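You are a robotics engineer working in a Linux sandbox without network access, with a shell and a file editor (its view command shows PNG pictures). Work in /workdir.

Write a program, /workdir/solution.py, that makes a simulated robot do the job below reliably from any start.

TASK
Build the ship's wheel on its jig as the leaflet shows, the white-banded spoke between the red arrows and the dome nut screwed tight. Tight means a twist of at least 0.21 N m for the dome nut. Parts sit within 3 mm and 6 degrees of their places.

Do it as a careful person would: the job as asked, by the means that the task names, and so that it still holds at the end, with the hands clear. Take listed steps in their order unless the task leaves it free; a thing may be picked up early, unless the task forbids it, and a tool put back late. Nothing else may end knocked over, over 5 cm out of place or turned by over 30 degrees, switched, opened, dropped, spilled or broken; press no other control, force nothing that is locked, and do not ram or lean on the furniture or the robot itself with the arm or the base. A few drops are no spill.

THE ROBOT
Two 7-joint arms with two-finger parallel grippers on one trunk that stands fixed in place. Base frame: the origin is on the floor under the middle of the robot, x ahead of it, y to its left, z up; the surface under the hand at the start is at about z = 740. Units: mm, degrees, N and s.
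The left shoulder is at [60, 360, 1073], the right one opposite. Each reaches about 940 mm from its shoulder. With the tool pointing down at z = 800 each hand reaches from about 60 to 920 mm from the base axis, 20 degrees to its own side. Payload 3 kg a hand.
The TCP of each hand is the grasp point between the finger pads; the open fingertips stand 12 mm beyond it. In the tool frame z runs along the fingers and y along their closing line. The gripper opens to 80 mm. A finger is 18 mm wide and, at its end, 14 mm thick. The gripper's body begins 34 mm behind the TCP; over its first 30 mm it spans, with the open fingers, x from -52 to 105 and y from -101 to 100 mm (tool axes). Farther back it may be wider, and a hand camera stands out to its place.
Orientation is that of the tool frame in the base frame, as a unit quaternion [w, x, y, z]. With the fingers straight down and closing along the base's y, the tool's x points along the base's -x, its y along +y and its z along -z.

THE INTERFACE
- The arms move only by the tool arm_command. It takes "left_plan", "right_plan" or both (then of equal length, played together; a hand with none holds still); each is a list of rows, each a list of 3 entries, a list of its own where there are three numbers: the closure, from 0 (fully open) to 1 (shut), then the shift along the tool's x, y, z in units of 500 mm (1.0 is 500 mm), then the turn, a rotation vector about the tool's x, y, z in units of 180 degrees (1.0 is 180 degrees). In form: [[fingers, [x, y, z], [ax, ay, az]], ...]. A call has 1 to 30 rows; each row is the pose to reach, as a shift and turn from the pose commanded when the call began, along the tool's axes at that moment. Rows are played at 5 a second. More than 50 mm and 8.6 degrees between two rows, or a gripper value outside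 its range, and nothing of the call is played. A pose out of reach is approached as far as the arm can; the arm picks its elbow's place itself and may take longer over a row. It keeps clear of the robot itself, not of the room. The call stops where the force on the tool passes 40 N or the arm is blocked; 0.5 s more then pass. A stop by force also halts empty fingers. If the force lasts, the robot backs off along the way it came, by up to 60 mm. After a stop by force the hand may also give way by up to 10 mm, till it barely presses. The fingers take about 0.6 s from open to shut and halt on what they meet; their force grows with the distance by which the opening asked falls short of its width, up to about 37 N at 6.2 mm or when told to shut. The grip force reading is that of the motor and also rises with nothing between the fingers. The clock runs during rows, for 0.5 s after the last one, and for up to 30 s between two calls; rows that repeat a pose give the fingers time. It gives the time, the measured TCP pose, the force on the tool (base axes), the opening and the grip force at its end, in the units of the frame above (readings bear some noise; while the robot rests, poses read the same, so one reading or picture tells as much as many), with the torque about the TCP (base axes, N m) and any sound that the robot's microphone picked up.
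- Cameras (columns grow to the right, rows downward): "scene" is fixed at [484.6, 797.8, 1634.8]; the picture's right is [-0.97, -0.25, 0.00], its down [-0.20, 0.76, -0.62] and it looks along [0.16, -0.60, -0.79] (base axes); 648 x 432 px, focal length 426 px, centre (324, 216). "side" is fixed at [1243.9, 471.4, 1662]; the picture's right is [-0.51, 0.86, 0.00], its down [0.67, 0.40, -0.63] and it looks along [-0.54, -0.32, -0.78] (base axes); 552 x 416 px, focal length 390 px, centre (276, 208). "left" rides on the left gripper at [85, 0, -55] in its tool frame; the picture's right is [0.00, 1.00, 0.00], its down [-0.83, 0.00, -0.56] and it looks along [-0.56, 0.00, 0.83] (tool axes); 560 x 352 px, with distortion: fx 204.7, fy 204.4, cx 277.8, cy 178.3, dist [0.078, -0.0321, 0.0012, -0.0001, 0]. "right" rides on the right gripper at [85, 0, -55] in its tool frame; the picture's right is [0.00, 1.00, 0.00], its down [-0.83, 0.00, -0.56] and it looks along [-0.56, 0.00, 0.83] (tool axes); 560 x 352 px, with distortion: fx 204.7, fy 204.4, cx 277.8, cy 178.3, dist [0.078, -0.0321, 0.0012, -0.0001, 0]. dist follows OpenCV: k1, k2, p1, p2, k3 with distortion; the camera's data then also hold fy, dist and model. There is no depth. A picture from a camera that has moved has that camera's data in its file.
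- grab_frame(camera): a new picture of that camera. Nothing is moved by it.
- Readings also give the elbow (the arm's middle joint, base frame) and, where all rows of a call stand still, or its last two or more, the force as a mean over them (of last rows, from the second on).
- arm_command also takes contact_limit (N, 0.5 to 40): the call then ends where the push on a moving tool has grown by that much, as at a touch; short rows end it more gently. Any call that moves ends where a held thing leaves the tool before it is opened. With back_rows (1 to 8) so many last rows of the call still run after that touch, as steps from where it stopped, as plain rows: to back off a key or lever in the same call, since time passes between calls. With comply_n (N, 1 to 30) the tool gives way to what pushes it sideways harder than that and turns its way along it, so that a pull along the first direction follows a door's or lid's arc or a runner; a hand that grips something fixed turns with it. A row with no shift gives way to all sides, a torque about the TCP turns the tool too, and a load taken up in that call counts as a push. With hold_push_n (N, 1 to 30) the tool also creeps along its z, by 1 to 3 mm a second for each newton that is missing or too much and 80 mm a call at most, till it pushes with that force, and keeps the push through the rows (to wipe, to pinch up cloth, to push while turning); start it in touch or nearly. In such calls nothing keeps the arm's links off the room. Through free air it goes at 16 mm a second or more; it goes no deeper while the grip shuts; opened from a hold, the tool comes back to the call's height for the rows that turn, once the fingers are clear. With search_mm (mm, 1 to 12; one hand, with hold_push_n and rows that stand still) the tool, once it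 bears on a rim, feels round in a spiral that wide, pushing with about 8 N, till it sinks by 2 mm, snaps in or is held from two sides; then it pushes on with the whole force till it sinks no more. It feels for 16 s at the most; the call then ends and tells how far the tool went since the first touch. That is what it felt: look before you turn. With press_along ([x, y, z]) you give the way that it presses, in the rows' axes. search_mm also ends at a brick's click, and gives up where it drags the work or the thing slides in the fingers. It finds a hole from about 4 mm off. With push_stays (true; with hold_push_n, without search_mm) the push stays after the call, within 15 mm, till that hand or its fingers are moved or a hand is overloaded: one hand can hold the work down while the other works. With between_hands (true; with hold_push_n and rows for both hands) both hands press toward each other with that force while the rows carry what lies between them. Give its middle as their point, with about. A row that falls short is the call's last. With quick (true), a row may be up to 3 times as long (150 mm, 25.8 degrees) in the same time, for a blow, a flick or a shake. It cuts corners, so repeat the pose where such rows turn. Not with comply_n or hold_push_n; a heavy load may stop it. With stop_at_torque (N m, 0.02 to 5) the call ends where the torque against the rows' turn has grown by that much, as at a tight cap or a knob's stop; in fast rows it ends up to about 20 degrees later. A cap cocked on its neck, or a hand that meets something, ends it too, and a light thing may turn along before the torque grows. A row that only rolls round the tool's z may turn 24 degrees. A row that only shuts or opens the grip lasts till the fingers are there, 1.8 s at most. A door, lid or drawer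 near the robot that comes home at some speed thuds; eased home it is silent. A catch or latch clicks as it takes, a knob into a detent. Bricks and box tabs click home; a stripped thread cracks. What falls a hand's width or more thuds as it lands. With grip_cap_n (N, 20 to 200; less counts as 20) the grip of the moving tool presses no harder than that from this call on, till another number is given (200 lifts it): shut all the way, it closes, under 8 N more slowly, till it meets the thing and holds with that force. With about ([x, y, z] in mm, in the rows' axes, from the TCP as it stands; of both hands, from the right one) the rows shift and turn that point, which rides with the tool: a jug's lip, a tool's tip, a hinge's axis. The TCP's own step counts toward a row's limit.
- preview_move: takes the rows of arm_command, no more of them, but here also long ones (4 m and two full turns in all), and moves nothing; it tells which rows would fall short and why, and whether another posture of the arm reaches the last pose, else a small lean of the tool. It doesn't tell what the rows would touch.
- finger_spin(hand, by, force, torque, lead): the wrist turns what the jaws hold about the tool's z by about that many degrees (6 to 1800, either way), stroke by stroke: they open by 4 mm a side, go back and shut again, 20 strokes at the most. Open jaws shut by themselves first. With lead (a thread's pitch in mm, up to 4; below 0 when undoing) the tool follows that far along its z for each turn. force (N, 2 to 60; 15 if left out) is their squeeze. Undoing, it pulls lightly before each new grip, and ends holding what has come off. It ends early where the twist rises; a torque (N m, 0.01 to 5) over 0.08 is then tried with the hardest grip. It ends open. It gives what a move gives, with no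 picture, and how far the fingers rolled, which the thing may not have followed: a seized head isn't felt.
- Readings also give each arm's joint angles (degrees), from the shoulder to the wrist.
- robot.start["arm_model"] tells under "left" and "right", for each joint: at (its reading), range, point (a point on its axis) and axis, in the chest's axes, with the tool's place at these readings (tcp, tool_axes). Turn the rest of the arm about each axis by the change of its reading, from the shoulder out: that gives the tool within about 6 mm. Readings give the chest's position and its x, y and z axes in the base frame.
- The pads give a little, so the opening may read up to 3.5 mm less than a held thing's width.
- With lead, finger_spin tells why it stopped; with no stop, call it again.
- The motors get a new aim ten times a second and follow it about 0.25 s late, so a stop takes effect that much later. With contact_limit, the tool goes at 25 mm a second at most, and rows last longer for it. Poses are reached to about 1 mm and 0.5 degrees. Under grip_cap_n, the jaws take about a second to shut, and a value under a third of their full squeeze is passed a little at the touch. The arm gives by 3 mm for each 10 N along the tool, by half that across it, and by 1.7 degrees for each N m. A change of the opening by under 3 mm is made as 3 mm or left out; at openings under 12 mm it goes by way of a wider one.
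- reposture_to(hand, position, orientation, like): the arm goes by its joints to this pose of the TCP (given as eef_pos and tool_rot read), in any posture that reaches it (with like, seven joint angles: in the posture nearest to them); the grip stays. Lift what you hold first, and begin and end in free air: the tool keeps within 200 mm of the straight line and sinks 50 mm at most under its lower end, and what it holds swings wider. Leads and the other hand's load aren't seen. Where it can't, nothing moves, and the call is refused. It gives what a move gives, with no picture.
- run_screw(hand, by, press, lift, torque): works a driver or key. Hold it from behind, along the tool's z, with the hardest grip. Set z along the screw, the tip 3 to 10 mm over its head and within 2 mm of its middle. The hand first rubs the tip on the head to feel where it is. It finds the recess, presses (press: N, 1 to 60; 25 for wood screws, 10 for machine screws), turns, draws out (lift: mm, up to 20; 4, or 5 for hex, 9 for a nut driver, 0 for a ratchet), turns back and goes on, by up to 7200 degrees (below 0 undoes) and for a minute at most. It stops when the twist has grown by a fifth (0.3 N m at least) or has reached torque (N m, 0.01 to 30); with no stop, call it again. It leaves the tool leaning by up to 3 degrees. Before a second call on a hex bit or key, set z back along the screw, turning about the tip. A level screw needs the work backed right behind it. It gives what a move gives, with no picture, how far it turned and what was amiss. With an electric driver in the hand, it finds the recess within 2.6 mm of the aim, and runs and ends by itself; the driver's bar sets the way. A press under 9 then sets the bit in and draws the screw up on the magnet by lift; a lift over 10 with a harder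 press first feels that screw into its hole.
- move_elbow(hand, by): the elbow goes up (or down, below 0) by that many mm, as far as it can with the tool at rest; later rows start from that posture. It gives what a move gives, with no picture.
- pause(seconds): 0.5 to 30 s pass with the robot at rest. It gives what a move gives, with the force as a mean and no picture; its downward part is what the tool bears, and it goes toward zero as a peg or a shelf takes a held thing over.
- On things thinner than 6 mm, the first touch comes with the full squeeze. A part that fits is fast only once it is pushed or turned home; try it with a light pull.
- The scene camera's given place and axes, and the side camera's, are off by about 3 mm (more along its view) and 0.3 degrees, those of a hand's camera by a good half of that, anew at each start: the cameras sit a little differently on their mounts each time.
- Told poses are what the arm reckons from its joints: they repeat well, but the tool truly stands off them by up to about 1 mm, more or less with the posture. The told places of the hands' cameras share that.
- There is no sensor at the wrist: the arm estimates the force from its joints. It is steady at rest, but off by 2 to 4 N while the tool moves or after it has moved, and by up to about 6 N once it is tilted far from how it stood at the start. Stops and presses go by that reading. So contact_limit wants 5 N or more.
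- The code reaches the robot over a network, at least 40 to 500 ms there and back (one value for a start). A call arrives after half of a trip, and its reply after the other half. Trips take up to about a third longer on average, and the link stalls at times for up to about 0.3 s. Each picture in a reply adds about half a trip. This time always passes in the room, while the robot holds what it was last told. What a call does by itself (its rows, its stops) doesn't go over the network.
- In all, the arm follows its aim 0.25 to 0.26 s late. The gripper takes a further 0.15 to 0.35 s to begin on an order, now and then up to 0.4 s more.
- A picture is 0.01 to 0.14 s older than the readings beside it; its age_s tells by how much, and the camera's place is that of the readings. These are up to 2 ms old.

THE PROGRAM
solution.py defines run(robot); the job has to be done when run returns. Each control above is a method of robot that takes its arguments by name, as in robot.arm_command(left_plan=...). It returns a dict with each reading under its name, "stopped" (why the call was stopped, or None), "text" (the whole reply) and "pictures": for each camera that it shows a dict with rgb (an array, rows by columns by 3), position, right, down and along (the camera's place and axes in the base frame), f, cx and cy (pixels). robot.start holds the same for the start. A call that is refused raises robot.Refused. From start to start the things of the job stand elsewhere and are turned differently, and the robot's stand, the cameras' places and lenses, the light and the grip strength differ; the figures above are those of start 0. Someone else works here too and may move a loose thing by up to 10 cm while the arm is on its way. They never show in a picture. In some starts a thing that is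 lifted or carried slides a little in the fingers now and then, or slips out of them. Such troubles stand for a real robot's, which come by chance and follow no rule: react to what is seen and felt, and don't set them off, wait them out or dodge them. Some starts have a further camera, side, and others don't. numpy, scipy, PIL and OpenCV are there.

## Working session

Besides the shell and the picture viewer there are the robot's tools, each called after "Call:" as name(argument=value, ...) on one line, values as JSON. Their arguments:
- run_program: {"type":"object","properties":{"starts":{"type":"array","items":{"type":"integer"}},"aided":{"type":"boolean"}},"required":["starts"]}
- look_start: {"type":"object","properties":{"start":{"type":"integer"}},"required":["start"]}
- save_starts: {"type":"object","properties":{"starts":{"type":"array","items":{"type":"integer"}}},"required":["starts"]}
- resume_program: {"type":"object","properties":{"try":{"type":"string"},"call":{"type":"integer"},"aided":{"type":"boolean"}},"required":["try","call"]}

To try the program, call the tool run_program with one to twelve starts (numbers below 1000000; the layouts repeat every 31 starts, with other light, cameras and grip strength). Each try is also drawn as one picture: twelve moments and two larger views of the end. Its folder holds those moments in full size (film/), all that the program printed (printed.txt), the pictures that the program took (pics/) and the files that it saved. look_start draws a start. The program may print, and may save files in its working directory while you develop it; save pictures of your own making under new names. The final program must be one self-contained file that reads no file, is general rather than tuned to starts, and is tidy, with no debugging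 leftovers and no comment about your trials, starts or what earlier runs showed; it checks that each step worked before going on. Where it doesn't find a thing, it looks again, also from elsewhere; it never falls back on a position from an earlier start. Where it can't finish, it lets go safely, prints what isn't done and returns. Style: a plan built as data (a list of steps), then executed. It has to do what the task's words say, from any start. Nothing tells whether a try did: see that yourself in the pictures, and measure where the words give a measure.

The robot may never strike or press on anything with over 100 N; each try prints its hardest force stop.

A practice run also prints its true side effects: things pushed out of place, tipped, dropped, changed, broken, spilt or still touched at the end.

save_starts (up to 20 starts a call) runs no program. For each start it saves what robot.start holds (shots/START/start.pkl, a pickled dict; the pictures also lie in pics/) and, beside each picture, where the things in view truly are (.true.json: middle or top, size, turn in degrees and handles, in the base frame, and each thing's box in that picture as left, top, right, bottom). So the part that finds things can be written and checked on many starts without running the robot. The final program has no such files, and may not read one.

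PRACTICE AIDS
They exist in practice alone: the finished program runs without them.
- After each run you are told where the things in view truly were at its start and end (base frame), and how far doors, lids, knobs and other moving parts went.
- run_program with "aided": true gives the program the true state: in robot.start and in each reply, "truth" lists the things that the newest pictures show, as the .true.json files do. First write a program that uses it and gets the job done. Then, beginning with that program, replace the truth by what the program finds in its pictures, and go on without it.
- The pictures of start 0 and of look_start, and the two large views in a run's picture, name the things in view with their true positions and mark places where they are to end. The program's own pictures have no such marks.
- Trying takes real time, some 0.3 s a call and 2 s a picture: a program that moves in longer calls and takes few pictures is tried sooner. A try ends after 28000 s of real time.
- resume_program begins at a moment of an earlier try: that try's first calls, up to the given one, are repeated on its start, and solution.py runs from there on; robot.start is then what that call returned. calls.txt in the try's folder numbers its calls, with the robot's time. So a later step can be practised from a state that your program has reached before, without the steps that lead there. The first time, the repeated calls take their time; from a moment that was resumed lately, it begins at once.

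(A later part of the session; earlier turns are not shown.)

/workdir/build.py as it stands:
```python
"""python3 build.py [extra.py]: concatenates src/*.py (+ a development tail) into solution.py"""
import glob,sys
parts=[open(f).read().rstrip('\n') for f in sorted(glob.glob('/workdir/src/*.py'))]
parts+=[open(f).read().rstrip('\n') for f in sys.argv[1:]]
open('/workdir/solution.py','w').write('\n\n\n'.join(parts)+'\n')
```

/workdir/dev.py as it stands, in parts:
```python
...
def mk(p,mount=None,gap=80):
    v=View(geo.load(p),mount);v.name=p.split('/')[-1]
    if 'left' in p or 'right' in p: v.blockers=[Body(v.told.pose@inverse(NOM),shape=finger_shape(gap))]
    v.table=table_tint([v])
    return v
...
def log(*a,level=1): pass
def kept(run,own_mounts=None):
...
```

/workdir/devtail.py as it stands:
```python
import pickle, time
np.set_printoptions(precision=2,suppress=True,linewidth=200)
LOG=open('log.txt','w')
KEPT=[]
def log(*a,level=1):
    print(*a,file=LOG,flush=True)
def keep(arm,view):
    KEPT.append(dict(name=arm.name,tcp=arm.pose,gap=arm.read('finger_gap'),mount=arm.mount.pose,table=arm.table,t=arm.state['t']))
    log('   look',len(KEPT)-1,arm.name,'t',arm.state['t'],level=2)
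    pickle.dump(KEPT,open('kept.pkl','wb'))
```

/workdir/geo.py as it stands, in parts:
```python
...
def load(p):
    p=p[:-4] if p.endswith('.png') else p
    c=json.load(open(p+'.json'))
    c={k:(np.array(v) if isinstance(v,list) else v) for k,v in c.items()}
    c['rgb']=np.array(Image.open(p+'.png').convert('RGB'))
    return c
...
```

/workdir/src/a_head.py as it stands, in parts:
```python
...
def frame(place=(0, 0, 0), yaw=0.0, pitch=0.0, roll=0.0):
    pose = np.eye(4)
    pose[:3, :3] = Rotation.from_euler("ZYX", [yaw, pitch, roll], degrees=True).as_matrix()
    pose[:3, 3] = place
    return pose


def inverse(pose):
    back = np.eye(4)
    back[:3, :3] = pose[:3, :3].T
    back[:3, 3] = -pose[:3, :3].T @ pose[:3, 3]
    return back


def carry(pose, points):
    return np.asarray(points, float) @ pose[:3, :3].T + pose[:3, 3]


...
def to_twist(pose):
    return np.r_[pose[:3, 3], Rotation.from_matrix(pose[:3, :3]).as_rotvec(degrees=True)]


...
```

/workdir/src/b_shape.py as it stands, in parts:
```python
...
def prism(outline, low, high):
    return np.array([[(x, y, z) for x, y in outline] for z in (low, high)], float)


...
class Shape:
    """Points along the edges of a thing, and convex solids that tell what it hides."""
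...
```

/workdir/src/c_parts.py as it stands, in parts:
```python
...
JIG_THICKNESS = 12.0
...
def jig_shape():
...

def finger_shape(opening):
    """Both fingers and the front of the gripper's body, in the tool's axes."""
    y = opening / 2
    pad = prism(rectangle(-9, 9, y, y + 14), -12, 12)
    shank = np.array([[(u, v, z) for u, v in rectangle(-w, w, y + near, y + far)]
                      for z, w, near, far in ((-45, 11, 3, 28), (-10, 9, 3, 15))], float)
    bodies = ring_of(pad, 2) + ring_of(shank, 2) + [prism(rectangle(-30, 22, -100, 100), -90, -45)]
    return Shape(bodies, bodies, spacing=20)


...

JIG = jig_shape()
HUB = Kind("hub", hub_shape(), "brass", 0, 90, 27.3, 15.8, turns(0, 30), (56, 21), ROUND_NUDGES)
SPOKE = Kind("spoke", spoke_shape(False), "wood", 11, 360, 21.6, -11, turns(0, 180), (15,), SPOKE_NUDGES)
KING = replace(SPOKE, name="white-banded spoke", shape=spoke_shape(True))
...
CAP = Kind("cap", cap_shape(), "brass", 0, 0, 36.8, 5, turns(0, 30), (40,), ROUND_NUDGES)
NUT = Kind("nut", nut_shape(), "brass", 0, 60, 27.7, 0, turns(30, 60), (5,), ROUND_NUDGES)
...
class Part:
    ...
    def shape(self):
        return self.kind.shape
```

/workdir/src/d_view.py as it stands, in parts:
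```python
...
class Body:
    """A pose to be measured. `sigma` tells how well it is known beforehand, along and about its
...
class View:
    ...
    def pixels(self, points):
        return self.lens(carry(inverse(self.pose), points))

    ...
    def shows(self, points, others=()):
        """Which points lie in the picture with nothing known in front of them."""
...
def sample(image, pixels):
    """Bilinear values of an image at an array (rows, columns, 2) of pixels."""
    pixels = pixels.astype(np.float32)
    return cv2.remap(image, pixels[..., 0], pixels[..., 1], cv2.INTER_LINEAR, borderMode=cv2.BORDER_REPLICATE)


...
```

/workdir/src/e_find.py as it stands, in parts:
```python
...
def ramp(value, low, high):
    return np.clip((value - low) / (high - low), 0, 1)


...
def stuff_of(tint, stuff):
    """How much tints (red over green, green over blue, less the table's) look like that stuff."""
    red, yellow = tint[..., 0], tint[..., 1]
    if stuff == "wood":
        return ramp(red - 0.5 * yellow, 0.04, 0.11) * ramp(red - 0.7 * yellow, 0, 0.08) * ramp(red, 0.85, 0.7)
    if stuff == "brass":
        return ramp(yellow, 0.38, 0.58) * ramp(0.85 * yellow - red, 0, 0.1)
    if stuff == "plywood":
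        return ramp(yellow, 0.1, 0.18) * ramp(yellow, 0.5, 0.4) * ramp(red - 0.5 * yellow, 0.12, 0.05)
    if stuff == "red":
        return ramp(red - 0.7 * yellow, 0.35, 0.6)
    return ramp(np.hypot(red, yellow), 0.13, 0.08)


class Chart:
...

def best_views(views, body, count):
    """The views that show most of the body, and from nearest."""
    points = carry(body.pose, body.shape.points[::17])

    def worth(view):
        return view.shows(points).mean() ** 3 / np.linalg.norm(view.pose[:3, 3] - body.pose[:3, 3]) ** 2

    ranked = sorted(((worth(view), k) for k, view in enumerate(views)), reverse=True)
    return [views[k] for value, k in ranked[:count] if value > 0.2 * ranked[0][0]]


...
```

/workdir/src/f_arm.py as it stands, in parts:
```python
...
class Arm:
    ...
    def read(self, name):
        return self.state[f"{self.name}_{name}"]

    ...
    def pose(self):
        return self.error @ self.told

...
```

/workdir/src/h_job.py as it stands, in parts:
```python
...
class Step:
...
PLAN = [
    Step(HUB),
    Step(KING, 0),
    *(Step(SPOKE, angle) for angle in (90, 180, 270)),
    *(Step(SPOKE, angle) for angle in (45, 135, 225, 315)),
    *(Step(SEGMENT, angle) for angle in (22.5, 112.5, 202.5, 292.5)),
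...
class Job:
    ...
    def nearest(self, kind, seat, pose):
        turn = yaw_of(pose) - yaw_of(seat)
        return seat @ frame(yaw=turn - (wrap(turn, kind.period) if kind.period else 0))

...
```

View /workdir/v/a.png

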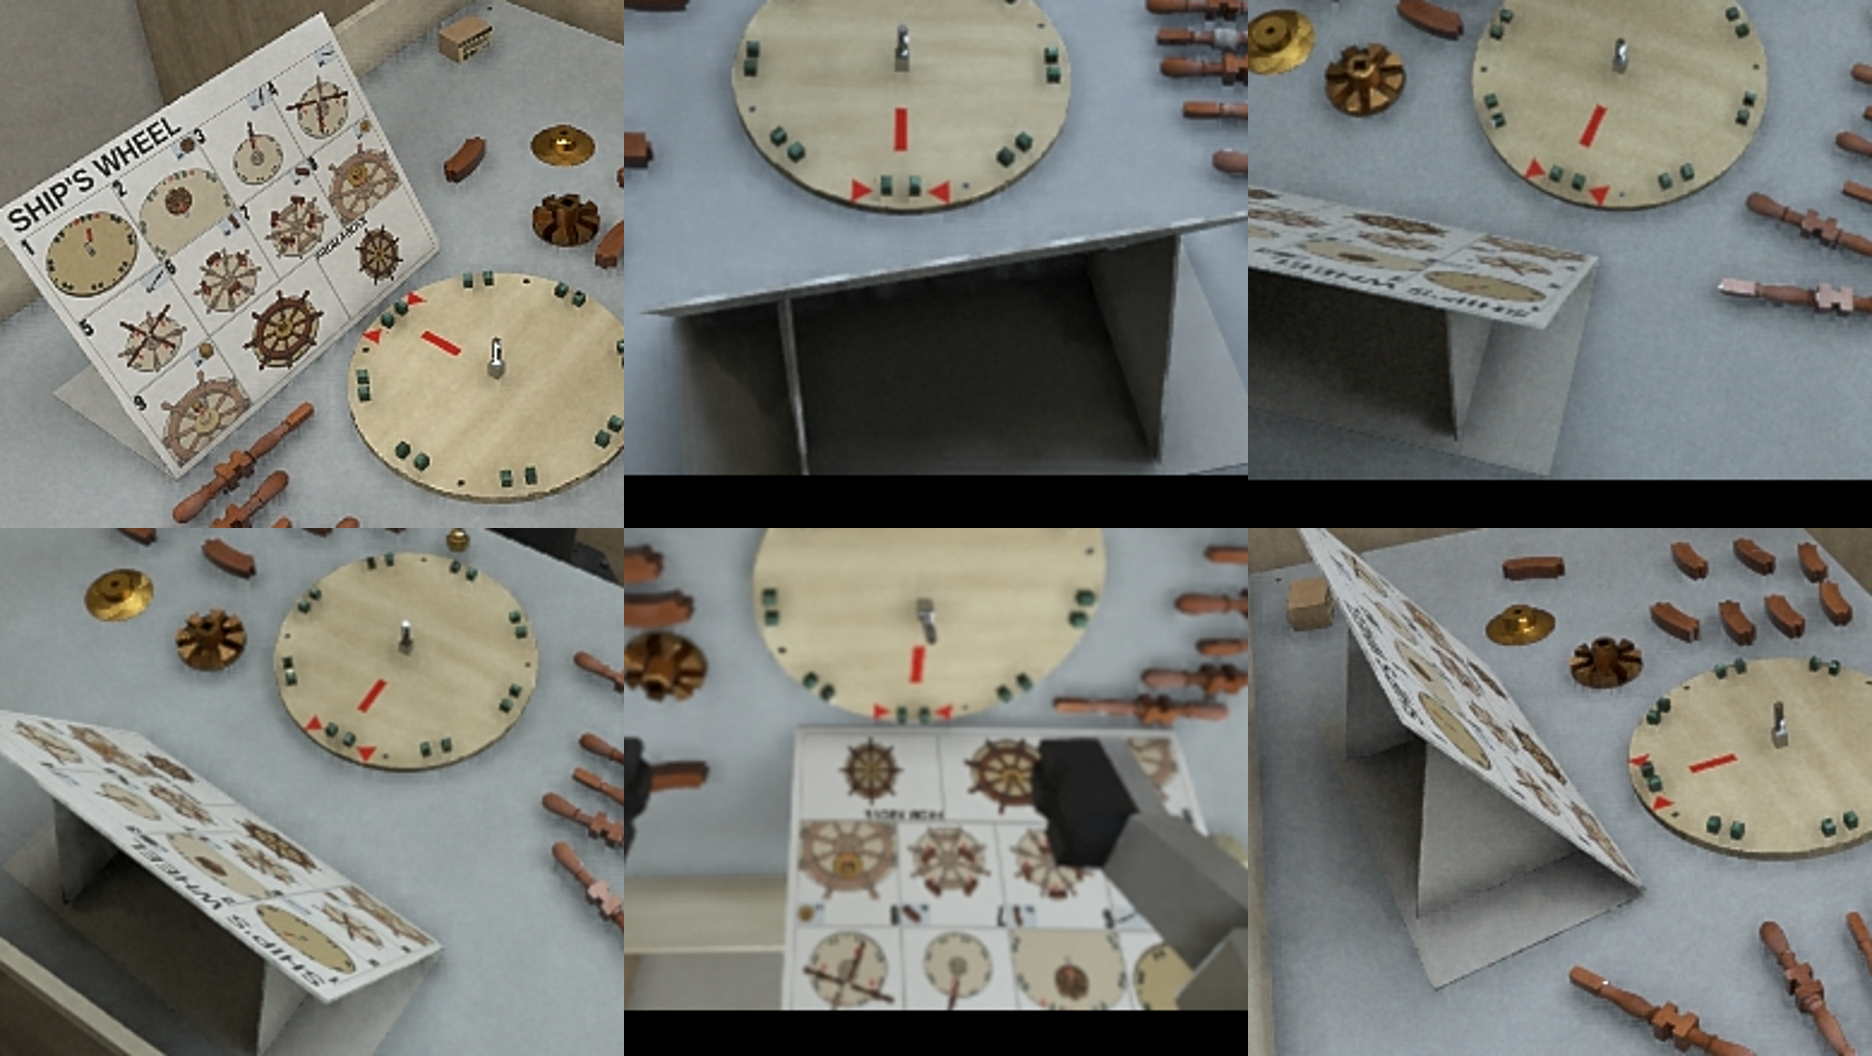

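```bash
cd /workdir && cat > d9.py <<'E'
from dev import *
from scipy.optimize import minimize
K=kept('014_start2')
V=[K[i] for i in range(16)]
for v in V: v.mount=Body([k for k in (K[i].k for i in range(len(K))) if k['name']==v.k['name']][-1]['mount'])
V=[V[i] for i in (0,1,2,5,7,8,9,12)]
J=frame((635,70,740))
def plane(p): return J@frame((p[0],0,0),p[1])@frame(pitch=p[2])
us=np.arange(-120,120,2.);ws=np.arange(10,200,2.)
G=np.stack(np.meshgrid([0],us,ws,indexing='ij'),-1)[0]
def cost(p):
    P=carry(plane(p),G);I=[];M=[]
    for v in V:
        m=v.shows(P.reshape(-1,3)).reshape(P.shape[:2]);g=sample(np.log(cv2.GaussianBlur(v.rgb[...,2],(0,0),1.2)+10),v.pixels(P))
        I.append(g);M.append(m)
    c=0;n=0
    for a in range(len(V)):
        for b in range(a):
            m=M[a]&M[b]
            if m.sum()>800: c+=np.corrcoef(I[a][m],I[b][m])[0,1]*m.sum();n+=m.sum()
    return -c/n
best=min(((cost(p),p) for p in product((210,225,240),(0,6,12),(25,35))))
r=minimize(cost,best[1],method='Nelder-Mead',options=dict(xatol=.1,fatol=1e-4,initial_simplex=np.array(best[1])+np.r_[np.zeros((1,3)),np.diag([6,3,4])]));print(r.x,r.fun)
us=np.arange(260,-280,-.6);ws=np.arange(380,-30,-.6)
G=np.stack(np.meshgrid([0],ws,us,indexing='ij'),-1)[0][...,[0,2,1]]
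ims=[]
for v in (V[0],V[4],mk('/workdir/runs/014_start2/pics/000_scene.png'),V[7]):
    px=v.pixels(carry(plane(r.x),G)).astype(np.float32)
    im=Image.fromarray(np.clip(cv2.remap(v.rgb,px[...,0],px[...,1],cv2.INTER_CUBIC),0,255).astype(np.uint8));d=ImageDraw.Draw(im)
    for u in range(-250,260,50): d.text(((260-u)/.6,2),f'|{u}',fill=(0,0,255))
    for w in range(0,380,50): d.text((2,(380-w)/.6-5),f'-{w}',fill=(0,0,255))
    ims.append(im)
w,h=ims[0].size;W=Image.new('RGB',(w*2,h*2))
for k,im in enumerate(ims): W.paste(im,(w*(k%2),h*(k//2)))
W.save('v/a.png')
E
python3 d9.py
```

```text
[204.53   8.04  30.17] -0.9257158662373604
```

View /workdir/v/a.png

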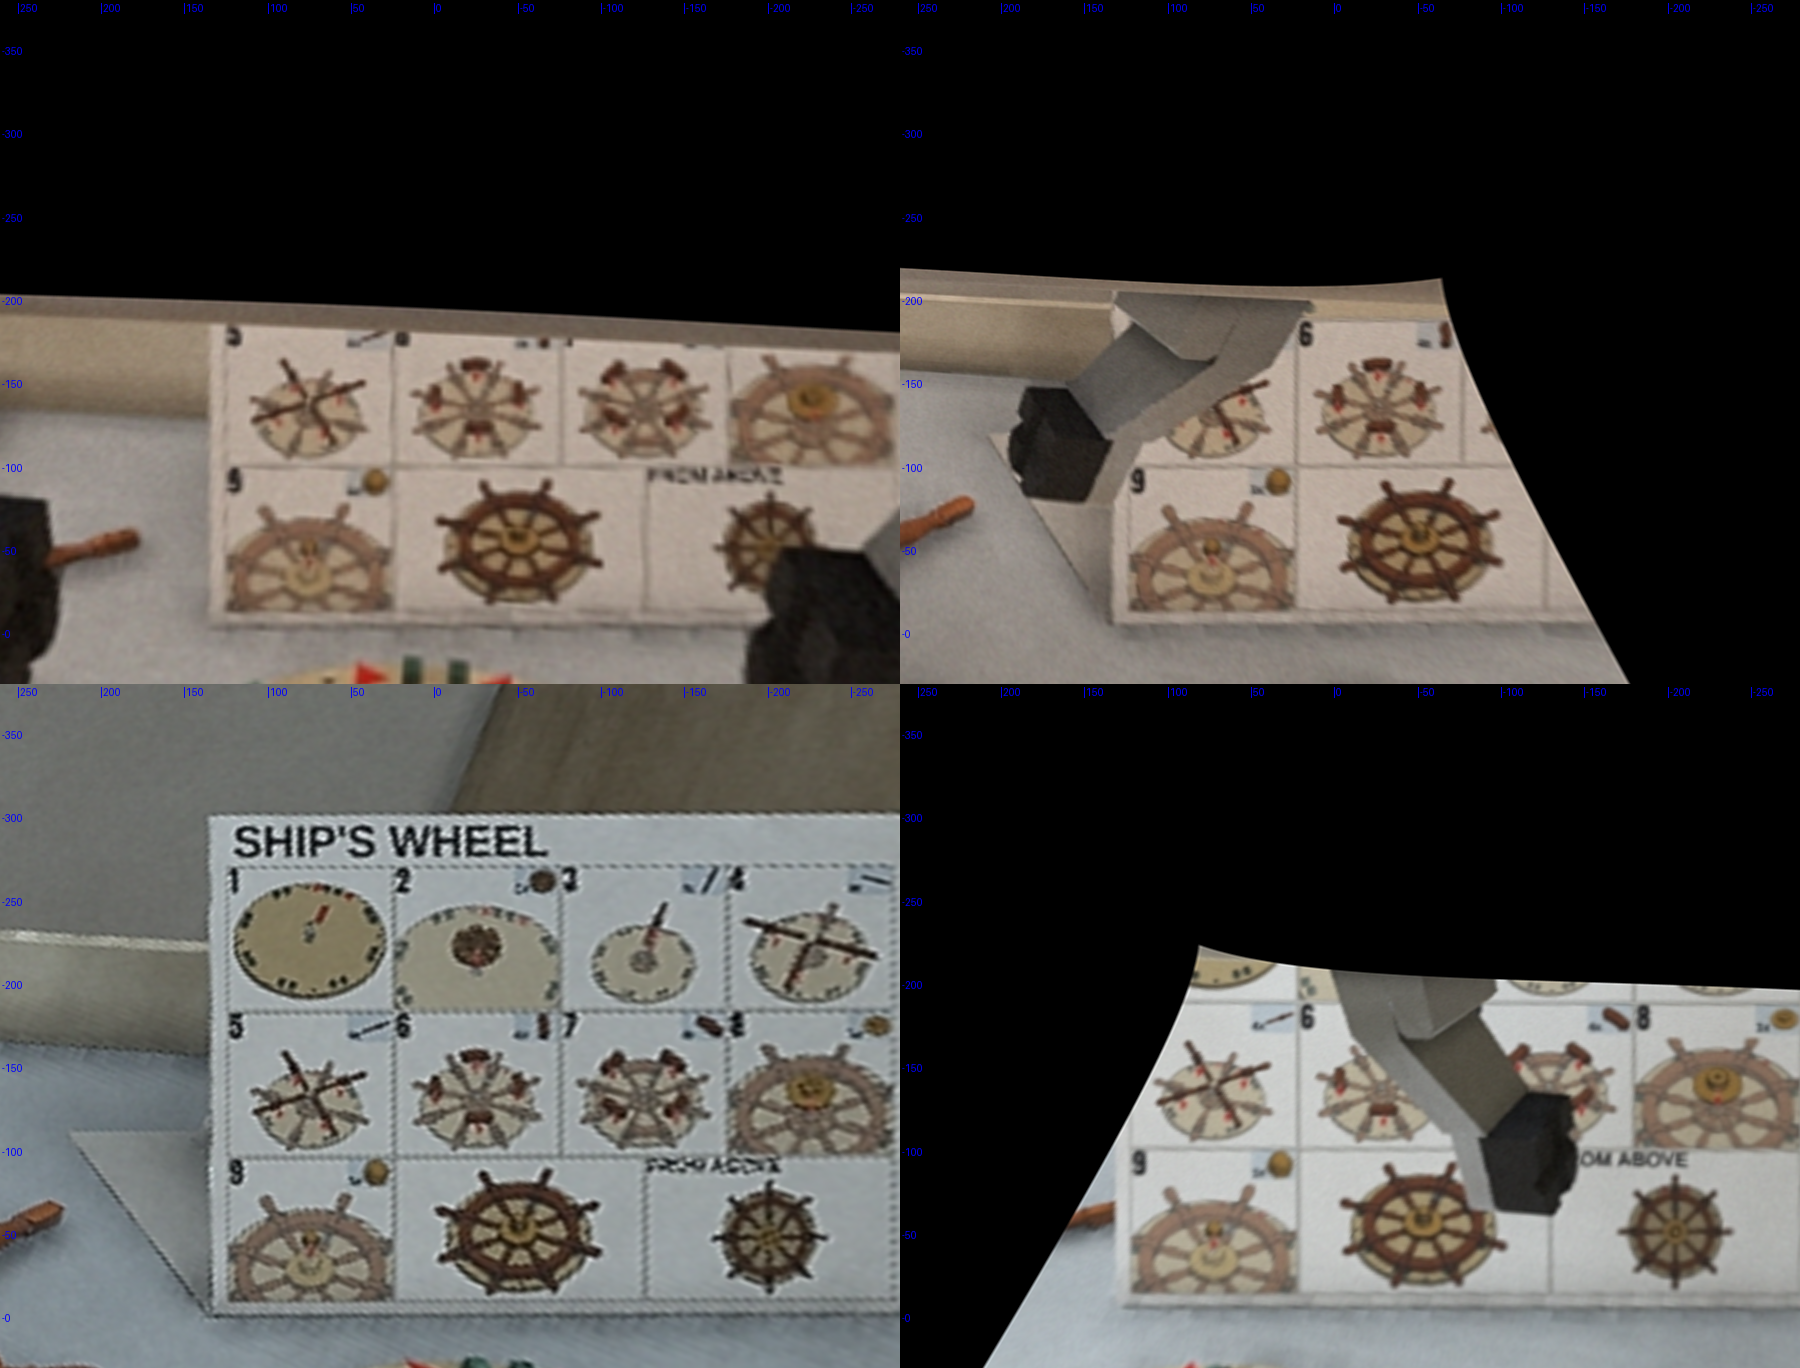

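```bash
cd /workdir && python3 - <<'E'
def sub(f,a,b,n=1):
    s=open(f).read(); assert a in s,(f,a); open(f,'w').write(s.replace(a,b) if n==0 else s.replace(a,b,n))
f='src/c_parts.py'
sub(f,'def finger_shape(','''def leaflet_shape():
    """The board and the stand behind it; the origin is the middle of its foot, x points back."""
    wedge = prism([(0, 0), (152, 0), (152, 263)], -212, 212)
    return Shape([carry(frame(roll=90), wedge)], [carry(frame(roll=90), wedge)], spacing=30)


def leaflet_marks():
    """Points on the leaflet's lower pictures and on the blank paper between them."""
    pictures = [(y + 15 * dy, up + 15 * dup) for dy, dup in product((-1, 0, 1), repeat=2)
                for y, up in ((150, 40), (25, 52), (-125, 50), (150, 130), (50, 130), (-50, 130), (-150, 125))]
    paper = [(y, up) for up in (22, 40, 58, 76) for y in (206, 92, 82, -35, -50, -70, -86, -165, -180, -200)]
    paper += [(y, up) for up in (115, 135, 155) for y in (205, 194, 106, 94, 6, -6, -94, -206)]
    return [carry(frame(pitch=30), [(0, y, up) for y, up in points]) for points in (pictures, paper)]


def finger_shape(''')
sub(f,'JIG = jig_shape()\n','JIG = jig_shape()\nLEAFLET = leaflet_shape()\n')
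f='src/e_find.py'
sub(f,'''    if stuff == "red":
        return ramp(red - 0.7 * yellow, 0.35, 0.6)
    return ramp(np.hypot(red, yellow), 0.13, 0.08)''','''    if stuff == "red":
        return ramp(red - 0.7 * yellow, 0.35, 0.6)
    return ramp(red + yellow, 0.17, 0.3)''')
open(f,'a').write('''

def blank_out(image, view, things, value=0.0):
    """Paint over what the things cover in an image of the view."""
    for thing in things:
        for solid in thing.shape.solids:
            pixels = view.pixels(carry(thing.pose, solid.reshape(-1, 3)))
            pixels = pixels[pixels[:, 0] > -900]
            if len(pixels) > 2:
                cv2.fillConvexPoly(image, cv2.convexHull(np.round(pixels).astype(np.int32)), value)
    return image


def evidence(view, stuff, known=()):
    """An image: 1 where the view shows that stuff, -1 where it does not, 0 where it cannot tell."""
    image = (2 * stuff_of(view.tint - view.table, stuff) - 1).astype(np.float32)
    image[[0, -1]] = image[:, [0, -1]] = 0
    return cv2.GaussianBlur(blank_out(image, view, [*view.blockers, *known]), (0, 0), 1.0)


def evolve(poses, worth, spread, rounds=14):
    """Improve on a crowd of poses by varying the best ones. Returns those and their worth, best first."""
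    random = np.random.default_rng(0)
    for k in range(rounds):
        best = poses[np.argsort(-worth(poses))[:120]]
        twists = random.normal(size=(12 * len(best), 6)) * spread * 0.85 ** k
        changes = np.tile(np.eye(4), (len(twists), 1, 1))
        changes[:, :3, :3] = Rotation.from_rotvec(twists[:, 3:], degrees=True).as_matrix()
        changes[:, :3, 3] = twists[:, :3]
        poses = np.r_[best, best.repeat(12, 0) @ changes]
    values = worth(poses)
    return poses[np.argsort(-values)], np.sort(values)[::-1]


def mean_evidence(views, images, points, poses):
    """For each of many poses, the mean evidence at the points that ride with it."""
    places = (poses[:, None, :3, :3] @ points[:, :, None])[..., 0] + poses[:, None, :3, 3]
    return np.mean([sample(image, view.pixels(places)).mean(1) for view, image in zip(views, images)], axis=0)


def find_leaflet(views, jig):
    """The leaflet's stand beyond the jig, by the pattern of its pictures, or None."""
    pictures, paper = leaflet_marks()
    foot = frame((0, 0, -JIG_THICKNESS)) @ jig.pose
    views = best_views(views, Body(foot @ frame((240, 0, 0)), shape=LEAFLET), 5, pictures)
    images = [evidence(view, "print") for view in views]
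    poses = np.array([foot @ frame((x, y, 0), yaw) for x, y, yaw in
                      product(range(150, 350, 14), range(-160, 170, 14), range(-20, 21, 5))])
    poses, values = evolve(poses, lambda p: mean_evidence(views, images, pictures, p) - mean_evidence(views, images, paper, p),
                           np.array((5, 5, 0, 0, 0, 2)), 8)
    log("leaflet", to_twist(inverse(foot) @ poses[0]), values[0])
    return Body(poses[0], shape=LEAFLET) if values[0] > 0.5 else None
''')
sub(f,'''def best_views(views, body, count):
    """The views that show most of the body, and from nearest."""
    points = carry(body.pose, body.shape.points[::17])
''','''def best_views(views, body, count, points=None):
    """The views that show most of the body, or of some points on it, and from nearest."""
    points = carry(body.pose, body.shape.points[::17] if points is None else points)
''')
E
cat > d10.py <<'E'
from dev import *
L={**pickle.load(open('lay0.pkl','rb')),**pickle.load(open('lay1.pkl','rb'))}
def log(*a,**k): print(*a,end=' ')
import dev;dev.log=log
for s in range(31):
    J=L[s][0];J=frame([round((J[0,3]-35)/50)*50+35,round((J[1,3]-20)/50)*50+20,752])
    V=[mk(f) for f in glob.glob(f'/workdir/shots/{s}/pics/000_s*.png')]
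    V=[v for v in V if (v.pose[:3,3]-J[:3,3]-(230,0,0))@(-.866,0,.5)>150]
    print(s,J[:2,3],len(V),end=' ')
    if V: find_leaflet(V,Body(J,shape=JIG))
    print()
E
time python3 d10.py
```

```text
0 [685. 120.] 2 leaflet [264.96  -2.18   0.     0.     0.    -3.78] 1.455714 
1 [535.  70.] 2 leaflet [272.34   8.52   0.     0.     0.    -2.61] 1.6476305 
2 [635.  70.] 2 leaflet [216.81 -79.32   0.     0.     0.     8.57] 1.3835716 
3 [585. 120.] 2 leaflet [235.22  51.04   0.     0.     0.    -7.18] 1.7617699 
4 [685.  70.] 2 leaflet [237.65 106.02   0.     0.     0.     1.  ] 1.5806065 
5 [485. 120.] 2 leaflet [247.31  13.05   0.     0.     0.    -3.3 ] 1.5685344 
6 [585. 120.] 2 leaflet [258.11  84.61   0.     0.     0.     5.8 ] 1.5403112 
7 [585. 120.] 2 leaflet [242.58 131.69   0.     0.     0.   -12.6 ] 1.5441263 
8 [585.  70.] 2 leaflet [262.79  38.64   0.     0.     0.    -7.78] 1.6239629 
9 [585. 120.] 2 leaflet [274.34 -91.2    0.     0.     0.     3.52] 1.7773393 
10 [585. 120.] 2 leaflet [173.76  82.03   0.     0.     0.     0.46] 1.2551931 
11 [685. 120.] 2 leaflet [240.62 -11.63   0.     0.     0.    -0.08] 1.7790298 
12 [635. 120.] 2 leaflet [288.35  35.78   0.     0.     0.    -2.67] 1.8024225 
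13 [485. 120.] 2 leaflet [241.6   69.77   0.     0.     0.     0.94] 1.6039717 
14 [685.  70.] 2 leaflet [277.81   3.03   0.     0.     0.    -5.53] 1.5155002 
15 [735.  20.] 2 leaflet [220.17  71.88   0.     0.     0.     0.1 ] 1.540354 
16 [685. 120.] 2 leaflet [243.45 -84.01   0.     0.     0.     3.09] 1.5604916 
17 [635. 120.] 2 leaflet [217.59  30.67   0.     0.     0.    11.32] 1.0783784 
18 [685. 120.] 2 leaflet [274.52 -75.43   0.     0.     0.    -1.12] 1.7098062 
19 [485.  20.] 2 leaflet [240.36  81.5    0.     0.     0.   -14.38] 1.4889491 
20 [635.  70.] 2 leaflet [264.61   5.32   0.     0.     0.    -6.43] 1.6850584 
21 [635.  70.] 2 leaflet [235.8  138.45   0.     0.     0.   -17.88] 1.766002 
22 [735.  70.] 2 leaflet [220.54  98.96   0.     0.     0.   -10.1 ] 1.6699514 
23 [635. 120.] 2 leaflet [281.05   6.06   0.     0.     0.    -2.46] 1.4455749 
24 [685.  70.] 2 leaflet [ 229.84 -160.16    0.      0.      0.     10.05] 1.2706752 
25 [535.  70.] 2 leaflet [195.07 -13.38   0.     0.     0.    13.15] 1.6183916 
26 [685. 120.] 2 leaflet [212.71  84.24   0.     0.     0.    -0.44] 1.5710206 
27 [685. 120.] 2 leaflet [240.7   71.19   0.     0.     0.    15.16] 1.7229456 
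28 [485. 120.] 1 leaflet [219.03  20.11   0.     0.     0.    12.79] 1.6555638 
29 [535.  70.] 2 leaflet [223.22  46.38   0.     0.     0.     0.69] 1.2174484 
30 [585. 120.] 2 leaflet [259.69  59.13   0.     0.     0.     7.67] 1.7523816 
real	0m11.932s
user	0m11.486s
sys	0m0.652s
```

```bash
cd /workdir && cat > t_plan.py <<'E'
PLAN[:] = [Step(HUB), Step(KING, 0), Step(CAP), Step(NUT)]
E
python3 build.py devtail.py t_plan.py
```

```text
(no output)
```

Call:
run_program(starts=[10])

```text
start 10: the program ran to its end; ended at 388 s after 123 calls; force stops 0; side effects: none; picture: runs/017_start10/film.png
truly, at the start (base frame, mm): wheel hub middle [667.0, -136.0, 758.0], turned -90.0 degrees; wheel spoke middle [629.0, 473.0, 751.0], turned 94.0 degrees; rim segment middle [404.0, -122.0, 750.0], turned 7.0 degrees; wheel spoke middle [491.0, 403.0, 751.0], turned -87.0 degrees; rim segment middle [399.0, -274.0, 750.0], turned -2.0 degrees; king spoke middle [537.0, 441.0, 751.0], turned 87.0 degrees; rim segment middle [475.0, -122.0, 750.0], turned 11.0 degrees; wheel spoke middle [718.0, 357.0, 751.0], turned 87.0 degrees; rim segment middle [580.0, -386.0, 750.0], turned -167.0 degrees; wheel spoke middle [400.0, 400.0, 751.0], turned -83.0 degrees; rim segment middle [542.0, -154.0, 750.0], turned -3.0 degrees; wheel spoke middle [584.0, 436.0, 751.0], turned -90.0 degrees; rim segment middle [631.0, -273.0, 750.0], turned -36.0 degrees; wheel spoke middle [675.0, 436.0, 751.0], turned -90.0 degrees; rim segment middle [592.0, -135.0, 750.0], turned 3.0 degrees; wheel spoke middle [448.0, 464.0, 751.0], turned 90.0 degrees
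truly, at the end (base frame, mm): wheel hub middle [585.0, 120.0, 770.0], turned -90.0 degrees; wheel spoke middle [629.0, 473.0, 751.0], turned 94.0 degrees; rim segment middle [404.0, -122.0, 750.0], turned 7.0 degrees; wheel spoke middle [491.0, 403.0, 751.0], turned -87.0 degrees; rim segment middle [399.0, -274.0, 750.0], turned -2.0 degrees; king spoke middle [687.0, 120.0, 763.0], turned 0.0 degrees; rim segment middle [475.0, -122.0, 750.0], turned 11.0 degrees; wheel spoke middle [718.0, 357.0, 751.0], turned 87.0 degrees; rim segment middle [580.0, -386.0, 750.0], turned -167.0 degrees; wheel spoke middle [400.0, 400.0, 751.0], turned -83.0 degrees; rim segment middle [542.0, -154.0, 750.0], turned -3.0 degrees; wheel spoke middle [584.0, 436.0, 751.0], turned -90.0 degrees; rim segment middle [631.0, -273.0, 750.0], turned -36.0 degrees; wheel spoke middle [675.0, 436.0, 751.0], turned -90.0 degrees; rim segment middle [592.0, -135.0, 750.0], turned 3.0 degrees; wheel spoke middle [448.0, 464.0, 751.0], turned 90.0 degrees
```

```bash
cd /workdir && ./L 017 'STEP white' 420
```

```text
STEP white-banded spoke at 0 degrees
 way left 3 final [536.43 456.67] tilt 0 [-11.  28.   0. 137.   0.  15.  76.] [21. 49.  0. 92.  0. 39. 20.]
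 inspect [ 0.86 -0.88 -1.36  0.    0.   -0.04] 0.85
 way left 3 final [537.35 457.48] tilt 0 [-12.  28.   0. 137.   0.  15.  76.] [21. 49.  0. 92.  0. 39. 20.]
 down None [-0.12 -0.04 -0.25  0.    0.    0.17] [0.9, -1.5, 1.4] 28.5
 gap 21.8 25.5 [1.0, -1.5, 1.5]
 path 15 831
 brought [  6.  48.  17.  92. -19.  42.  31.] 21.8
  sight 0.88 [-0.91  0.16  0.49 -0.04 -0.04  0.12]
  held [-1.32  0.13  1.12 -0.74  0.92 -0.17] 0.73 in tool [-1.32  0.13 -2.88 -0.74  0.92 -0.17]
   refresh hub [-0.12 -0.31 -0.03] 0.82
  lower STOP [-0.56 -0.01  1.95 -0.02  0.31 -0.01] [-0.2, -1.8, 0.1] [0.28, -0.11, -0.13]
  sight 0.87 [-0.95  0.26  0.47 -0.03 -0.04  0.09]
  held [ 0.08 -0.02  0.15  0.63 -0.26 -0.01] 0.73 in tool [-1.23  0.11 -2.73 -0.11  0.66 -0.18]
  bottom [-0.73 -0.04  1.65  0.59  0.06  0.01]
  sight 0.89 [-0.68  0.46  0.48  0.02 -0.01  0.1 ]
 confirm [-0.95 -0.32  0.16 -0.54  0.01 -0.16] 0.85
   refresh white-banded spoke [0.14 0.03 0.  ] 0.85
   refresh hub [ 0.06 -0.04  0.04] 0.86
 nominal [-1.1  -0.35 -0.01]
STEP cap
 way right 2 final [ 758.94 -268.03] tilt 0 [ 7. 52.  0. 86.  0. 41. 37.] [42. 50.  0. 86.  0. 44. 43.]
 inspect [ 0.26  0.56 -0.66  0.    0.    0.  ] 0.87
 way right 2 final [ 759.19 -267.46] tilt 0 [ 8. 53.  0. 86.  0. 41. 38.] [42. 50.  0. 86.  0. 44. 43.]
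 down None [ 0.08  0.15 -0.26 -0.03 -0.11 -0.2 ] [-0.4, 1.4, -0.5] 44.0
 gap 37.2 25.9 [0.1, 0.8, 0.3]
 path 17 836
 brought [36. 46.  8. 87. -8. 48. 47.] 37.2
  sight 0.86 [-0.5  -0.11  0.16 -0.01  0.1   0.08]
  held [-0.36  0.19  0.44  0.09  0.38 -0.  ] 0.83 in tool [ -0.4   -0.01 -19.56  -0.01   0.39  30.  ]
  lower  [ 0.17  0.02  1.16 -0.13 -0.04 -0.  ] [-1.3, 0.8, 0.1] [0.21, 0.02, -0.06]
  sight 0.83 [-0.71  0.39  0.18  0.12  0.09  0.07]
  held [-0.28  0.25 -0.1   0.35  0.32 -0.  ] 0.81 in tool [ -0.77   0.06 -19.67   0.25   0.79  30.  ]
  bottom [-0.05 -0.13  0.63  0.28  0.4  -0.  ]
  sight 0.87 [-0.26  0.01 -0.09  0.    0.04  0.07]
 confirm [ 0.07 -0.07  0.05 -0.11 -0.04 -0.  ] 0.93
 nominal [ 0.07 -0.07 -0.  ]
STEP nut
 way right 1 final [389.05  84.56] tilt 0 [ 53.  34.   0. 124.   0.  22.   7.] [42. 47.  0. 87.  0. 47. 13.]
 inspect [ 0.08  0.14  0.03  0.    0.   -1.01] 0.87
 way right 1 final [389.09  84.72] tilt 0 [ 54.  34.   0. 124.   0.  22.   8.] [42. 47.  0. 87.  0. 47. 13.]
 down None [-0.07 -0.09  0.08  0.04 -0.11 -0.04] [-0.6, 0.4, 0.3] 34.8
 gap 27.5 26.2 [-1.0, -0.3, 0.4]
 path 9 831
 brought [45. 46. -3. 87.  3. 48. 11.] 27.5
  sight 0.88 [-0.32 -0.06 -0.08 -0.01  0.05  0.07]
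  held [-1.05 -0.3   0.58 -1.12  1.95  0.72] 0.86 in tool [ -1.06   0.27 -14.42  -0.59   2.19 -29.28]
  lower STOP [-1.02 -0.31  5.29 -0.13  0.33  0.21] [0.3, 1.7, -0.2] [-0.12, 0.07, -0.16]
  sight 0.88 [-0.39  0.09  0.12  0.03  0.06  0.08]
  held [-0.63 -0.32  0.28 -0.5   1.32 -0.4 ] 0.86 in tool [ -1.75   0.29 -14.11  -0.75   3.61 -29.67]
  bottom [-1.44 -0.61 -2.56 -0.64  1.68 -0.18]
spin None ['t: 200.9', 'fingers rolled: 360.0', 'strokes: 4'] [584.97 119.45 814.21] 42.8 [41.9, 46.4, 0.9, 88.6, -3.0, 42.9, 16.0] [0.5, 0.0, 1.4]
spin None ['t: 230.5', 'fingers rolled: 360.0', 'strokes: 4'] [584.9 120.1 812.7] 42.8 [39.9, 46.6, 3.3, 88.7, -6.5, 42.5, 18.6] [0.8, 0.1, 0.5]
spin None ['t: 260.2', 'fingers rolled: 360.0', 'strokes: 4'] [584.8 120.2 811.4] 42.8 [39.4, 46.9, 4.2, 88.3, -8.8, 43.0, 20.5] [-0.7, 0.8, -2.7]
spin None ['t: 290.7', 'fingers rolled: 360.0', 'strokes: 4'] [584.4 119.7 810.2] 43.8 [38.5, 47.0, 5.2, 88.4, -9.8, 43.0, 20.9] [-0.4, 1.4, 0.0]
spin None ['t: 321.2', 'fingers rolled: 360.0', 'strokes: 4'] [584.4 119.6 809.2] 42.8 [38.1, 47.0, 5.7, 88.6, -10.3, 42.7, 21.4] [0.5, 0.6, -1.2]
spin None ['t: 352.0', 'fingers rolled: 360.0', 'strokes: 4'] [585.2 119.7 808.2] 42.8 [38.0, 47.3, 5.8, 88.3, -10.6, 42.7, 21.8] [-0.9, 0.3, 1.2]
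spin the twist at the wrist rose to the torque asked for ['t: 364.9', 'fingers rolled: 11.0', 'strokes: 2', 'stopped: the twist at the wrist rose to the torque asked for'] [585.  119.8 807.9] 43.8 [39.6, 47.0, 3.8, 88.8, -7.9, 41.9, 32.6] [0.7, 0.9, -0.9]
spin the twist at the wrist rose to the torque asked for ['t: 377.7', 'fingers rolled: 1.0', 'strokes: 2', 'stopped: the twist at the wrist rose to the torque asked for'] [585.1 119.8 807.8] 42.8 [39.7, 47.0, 3.6, 89.0, -7.0, 41.5, 34.7] [0.4, 0.5, 0.9]
  sight 0.88 [-0.55  0.04  0.24 -0.04  0.07  0.07]
 confirm [ -1.09  -0.15 -10.76  -0.02   0.11 -17.4 ] 0.88
 nominal [ -1.09  -0.15 -17.4 ]
```

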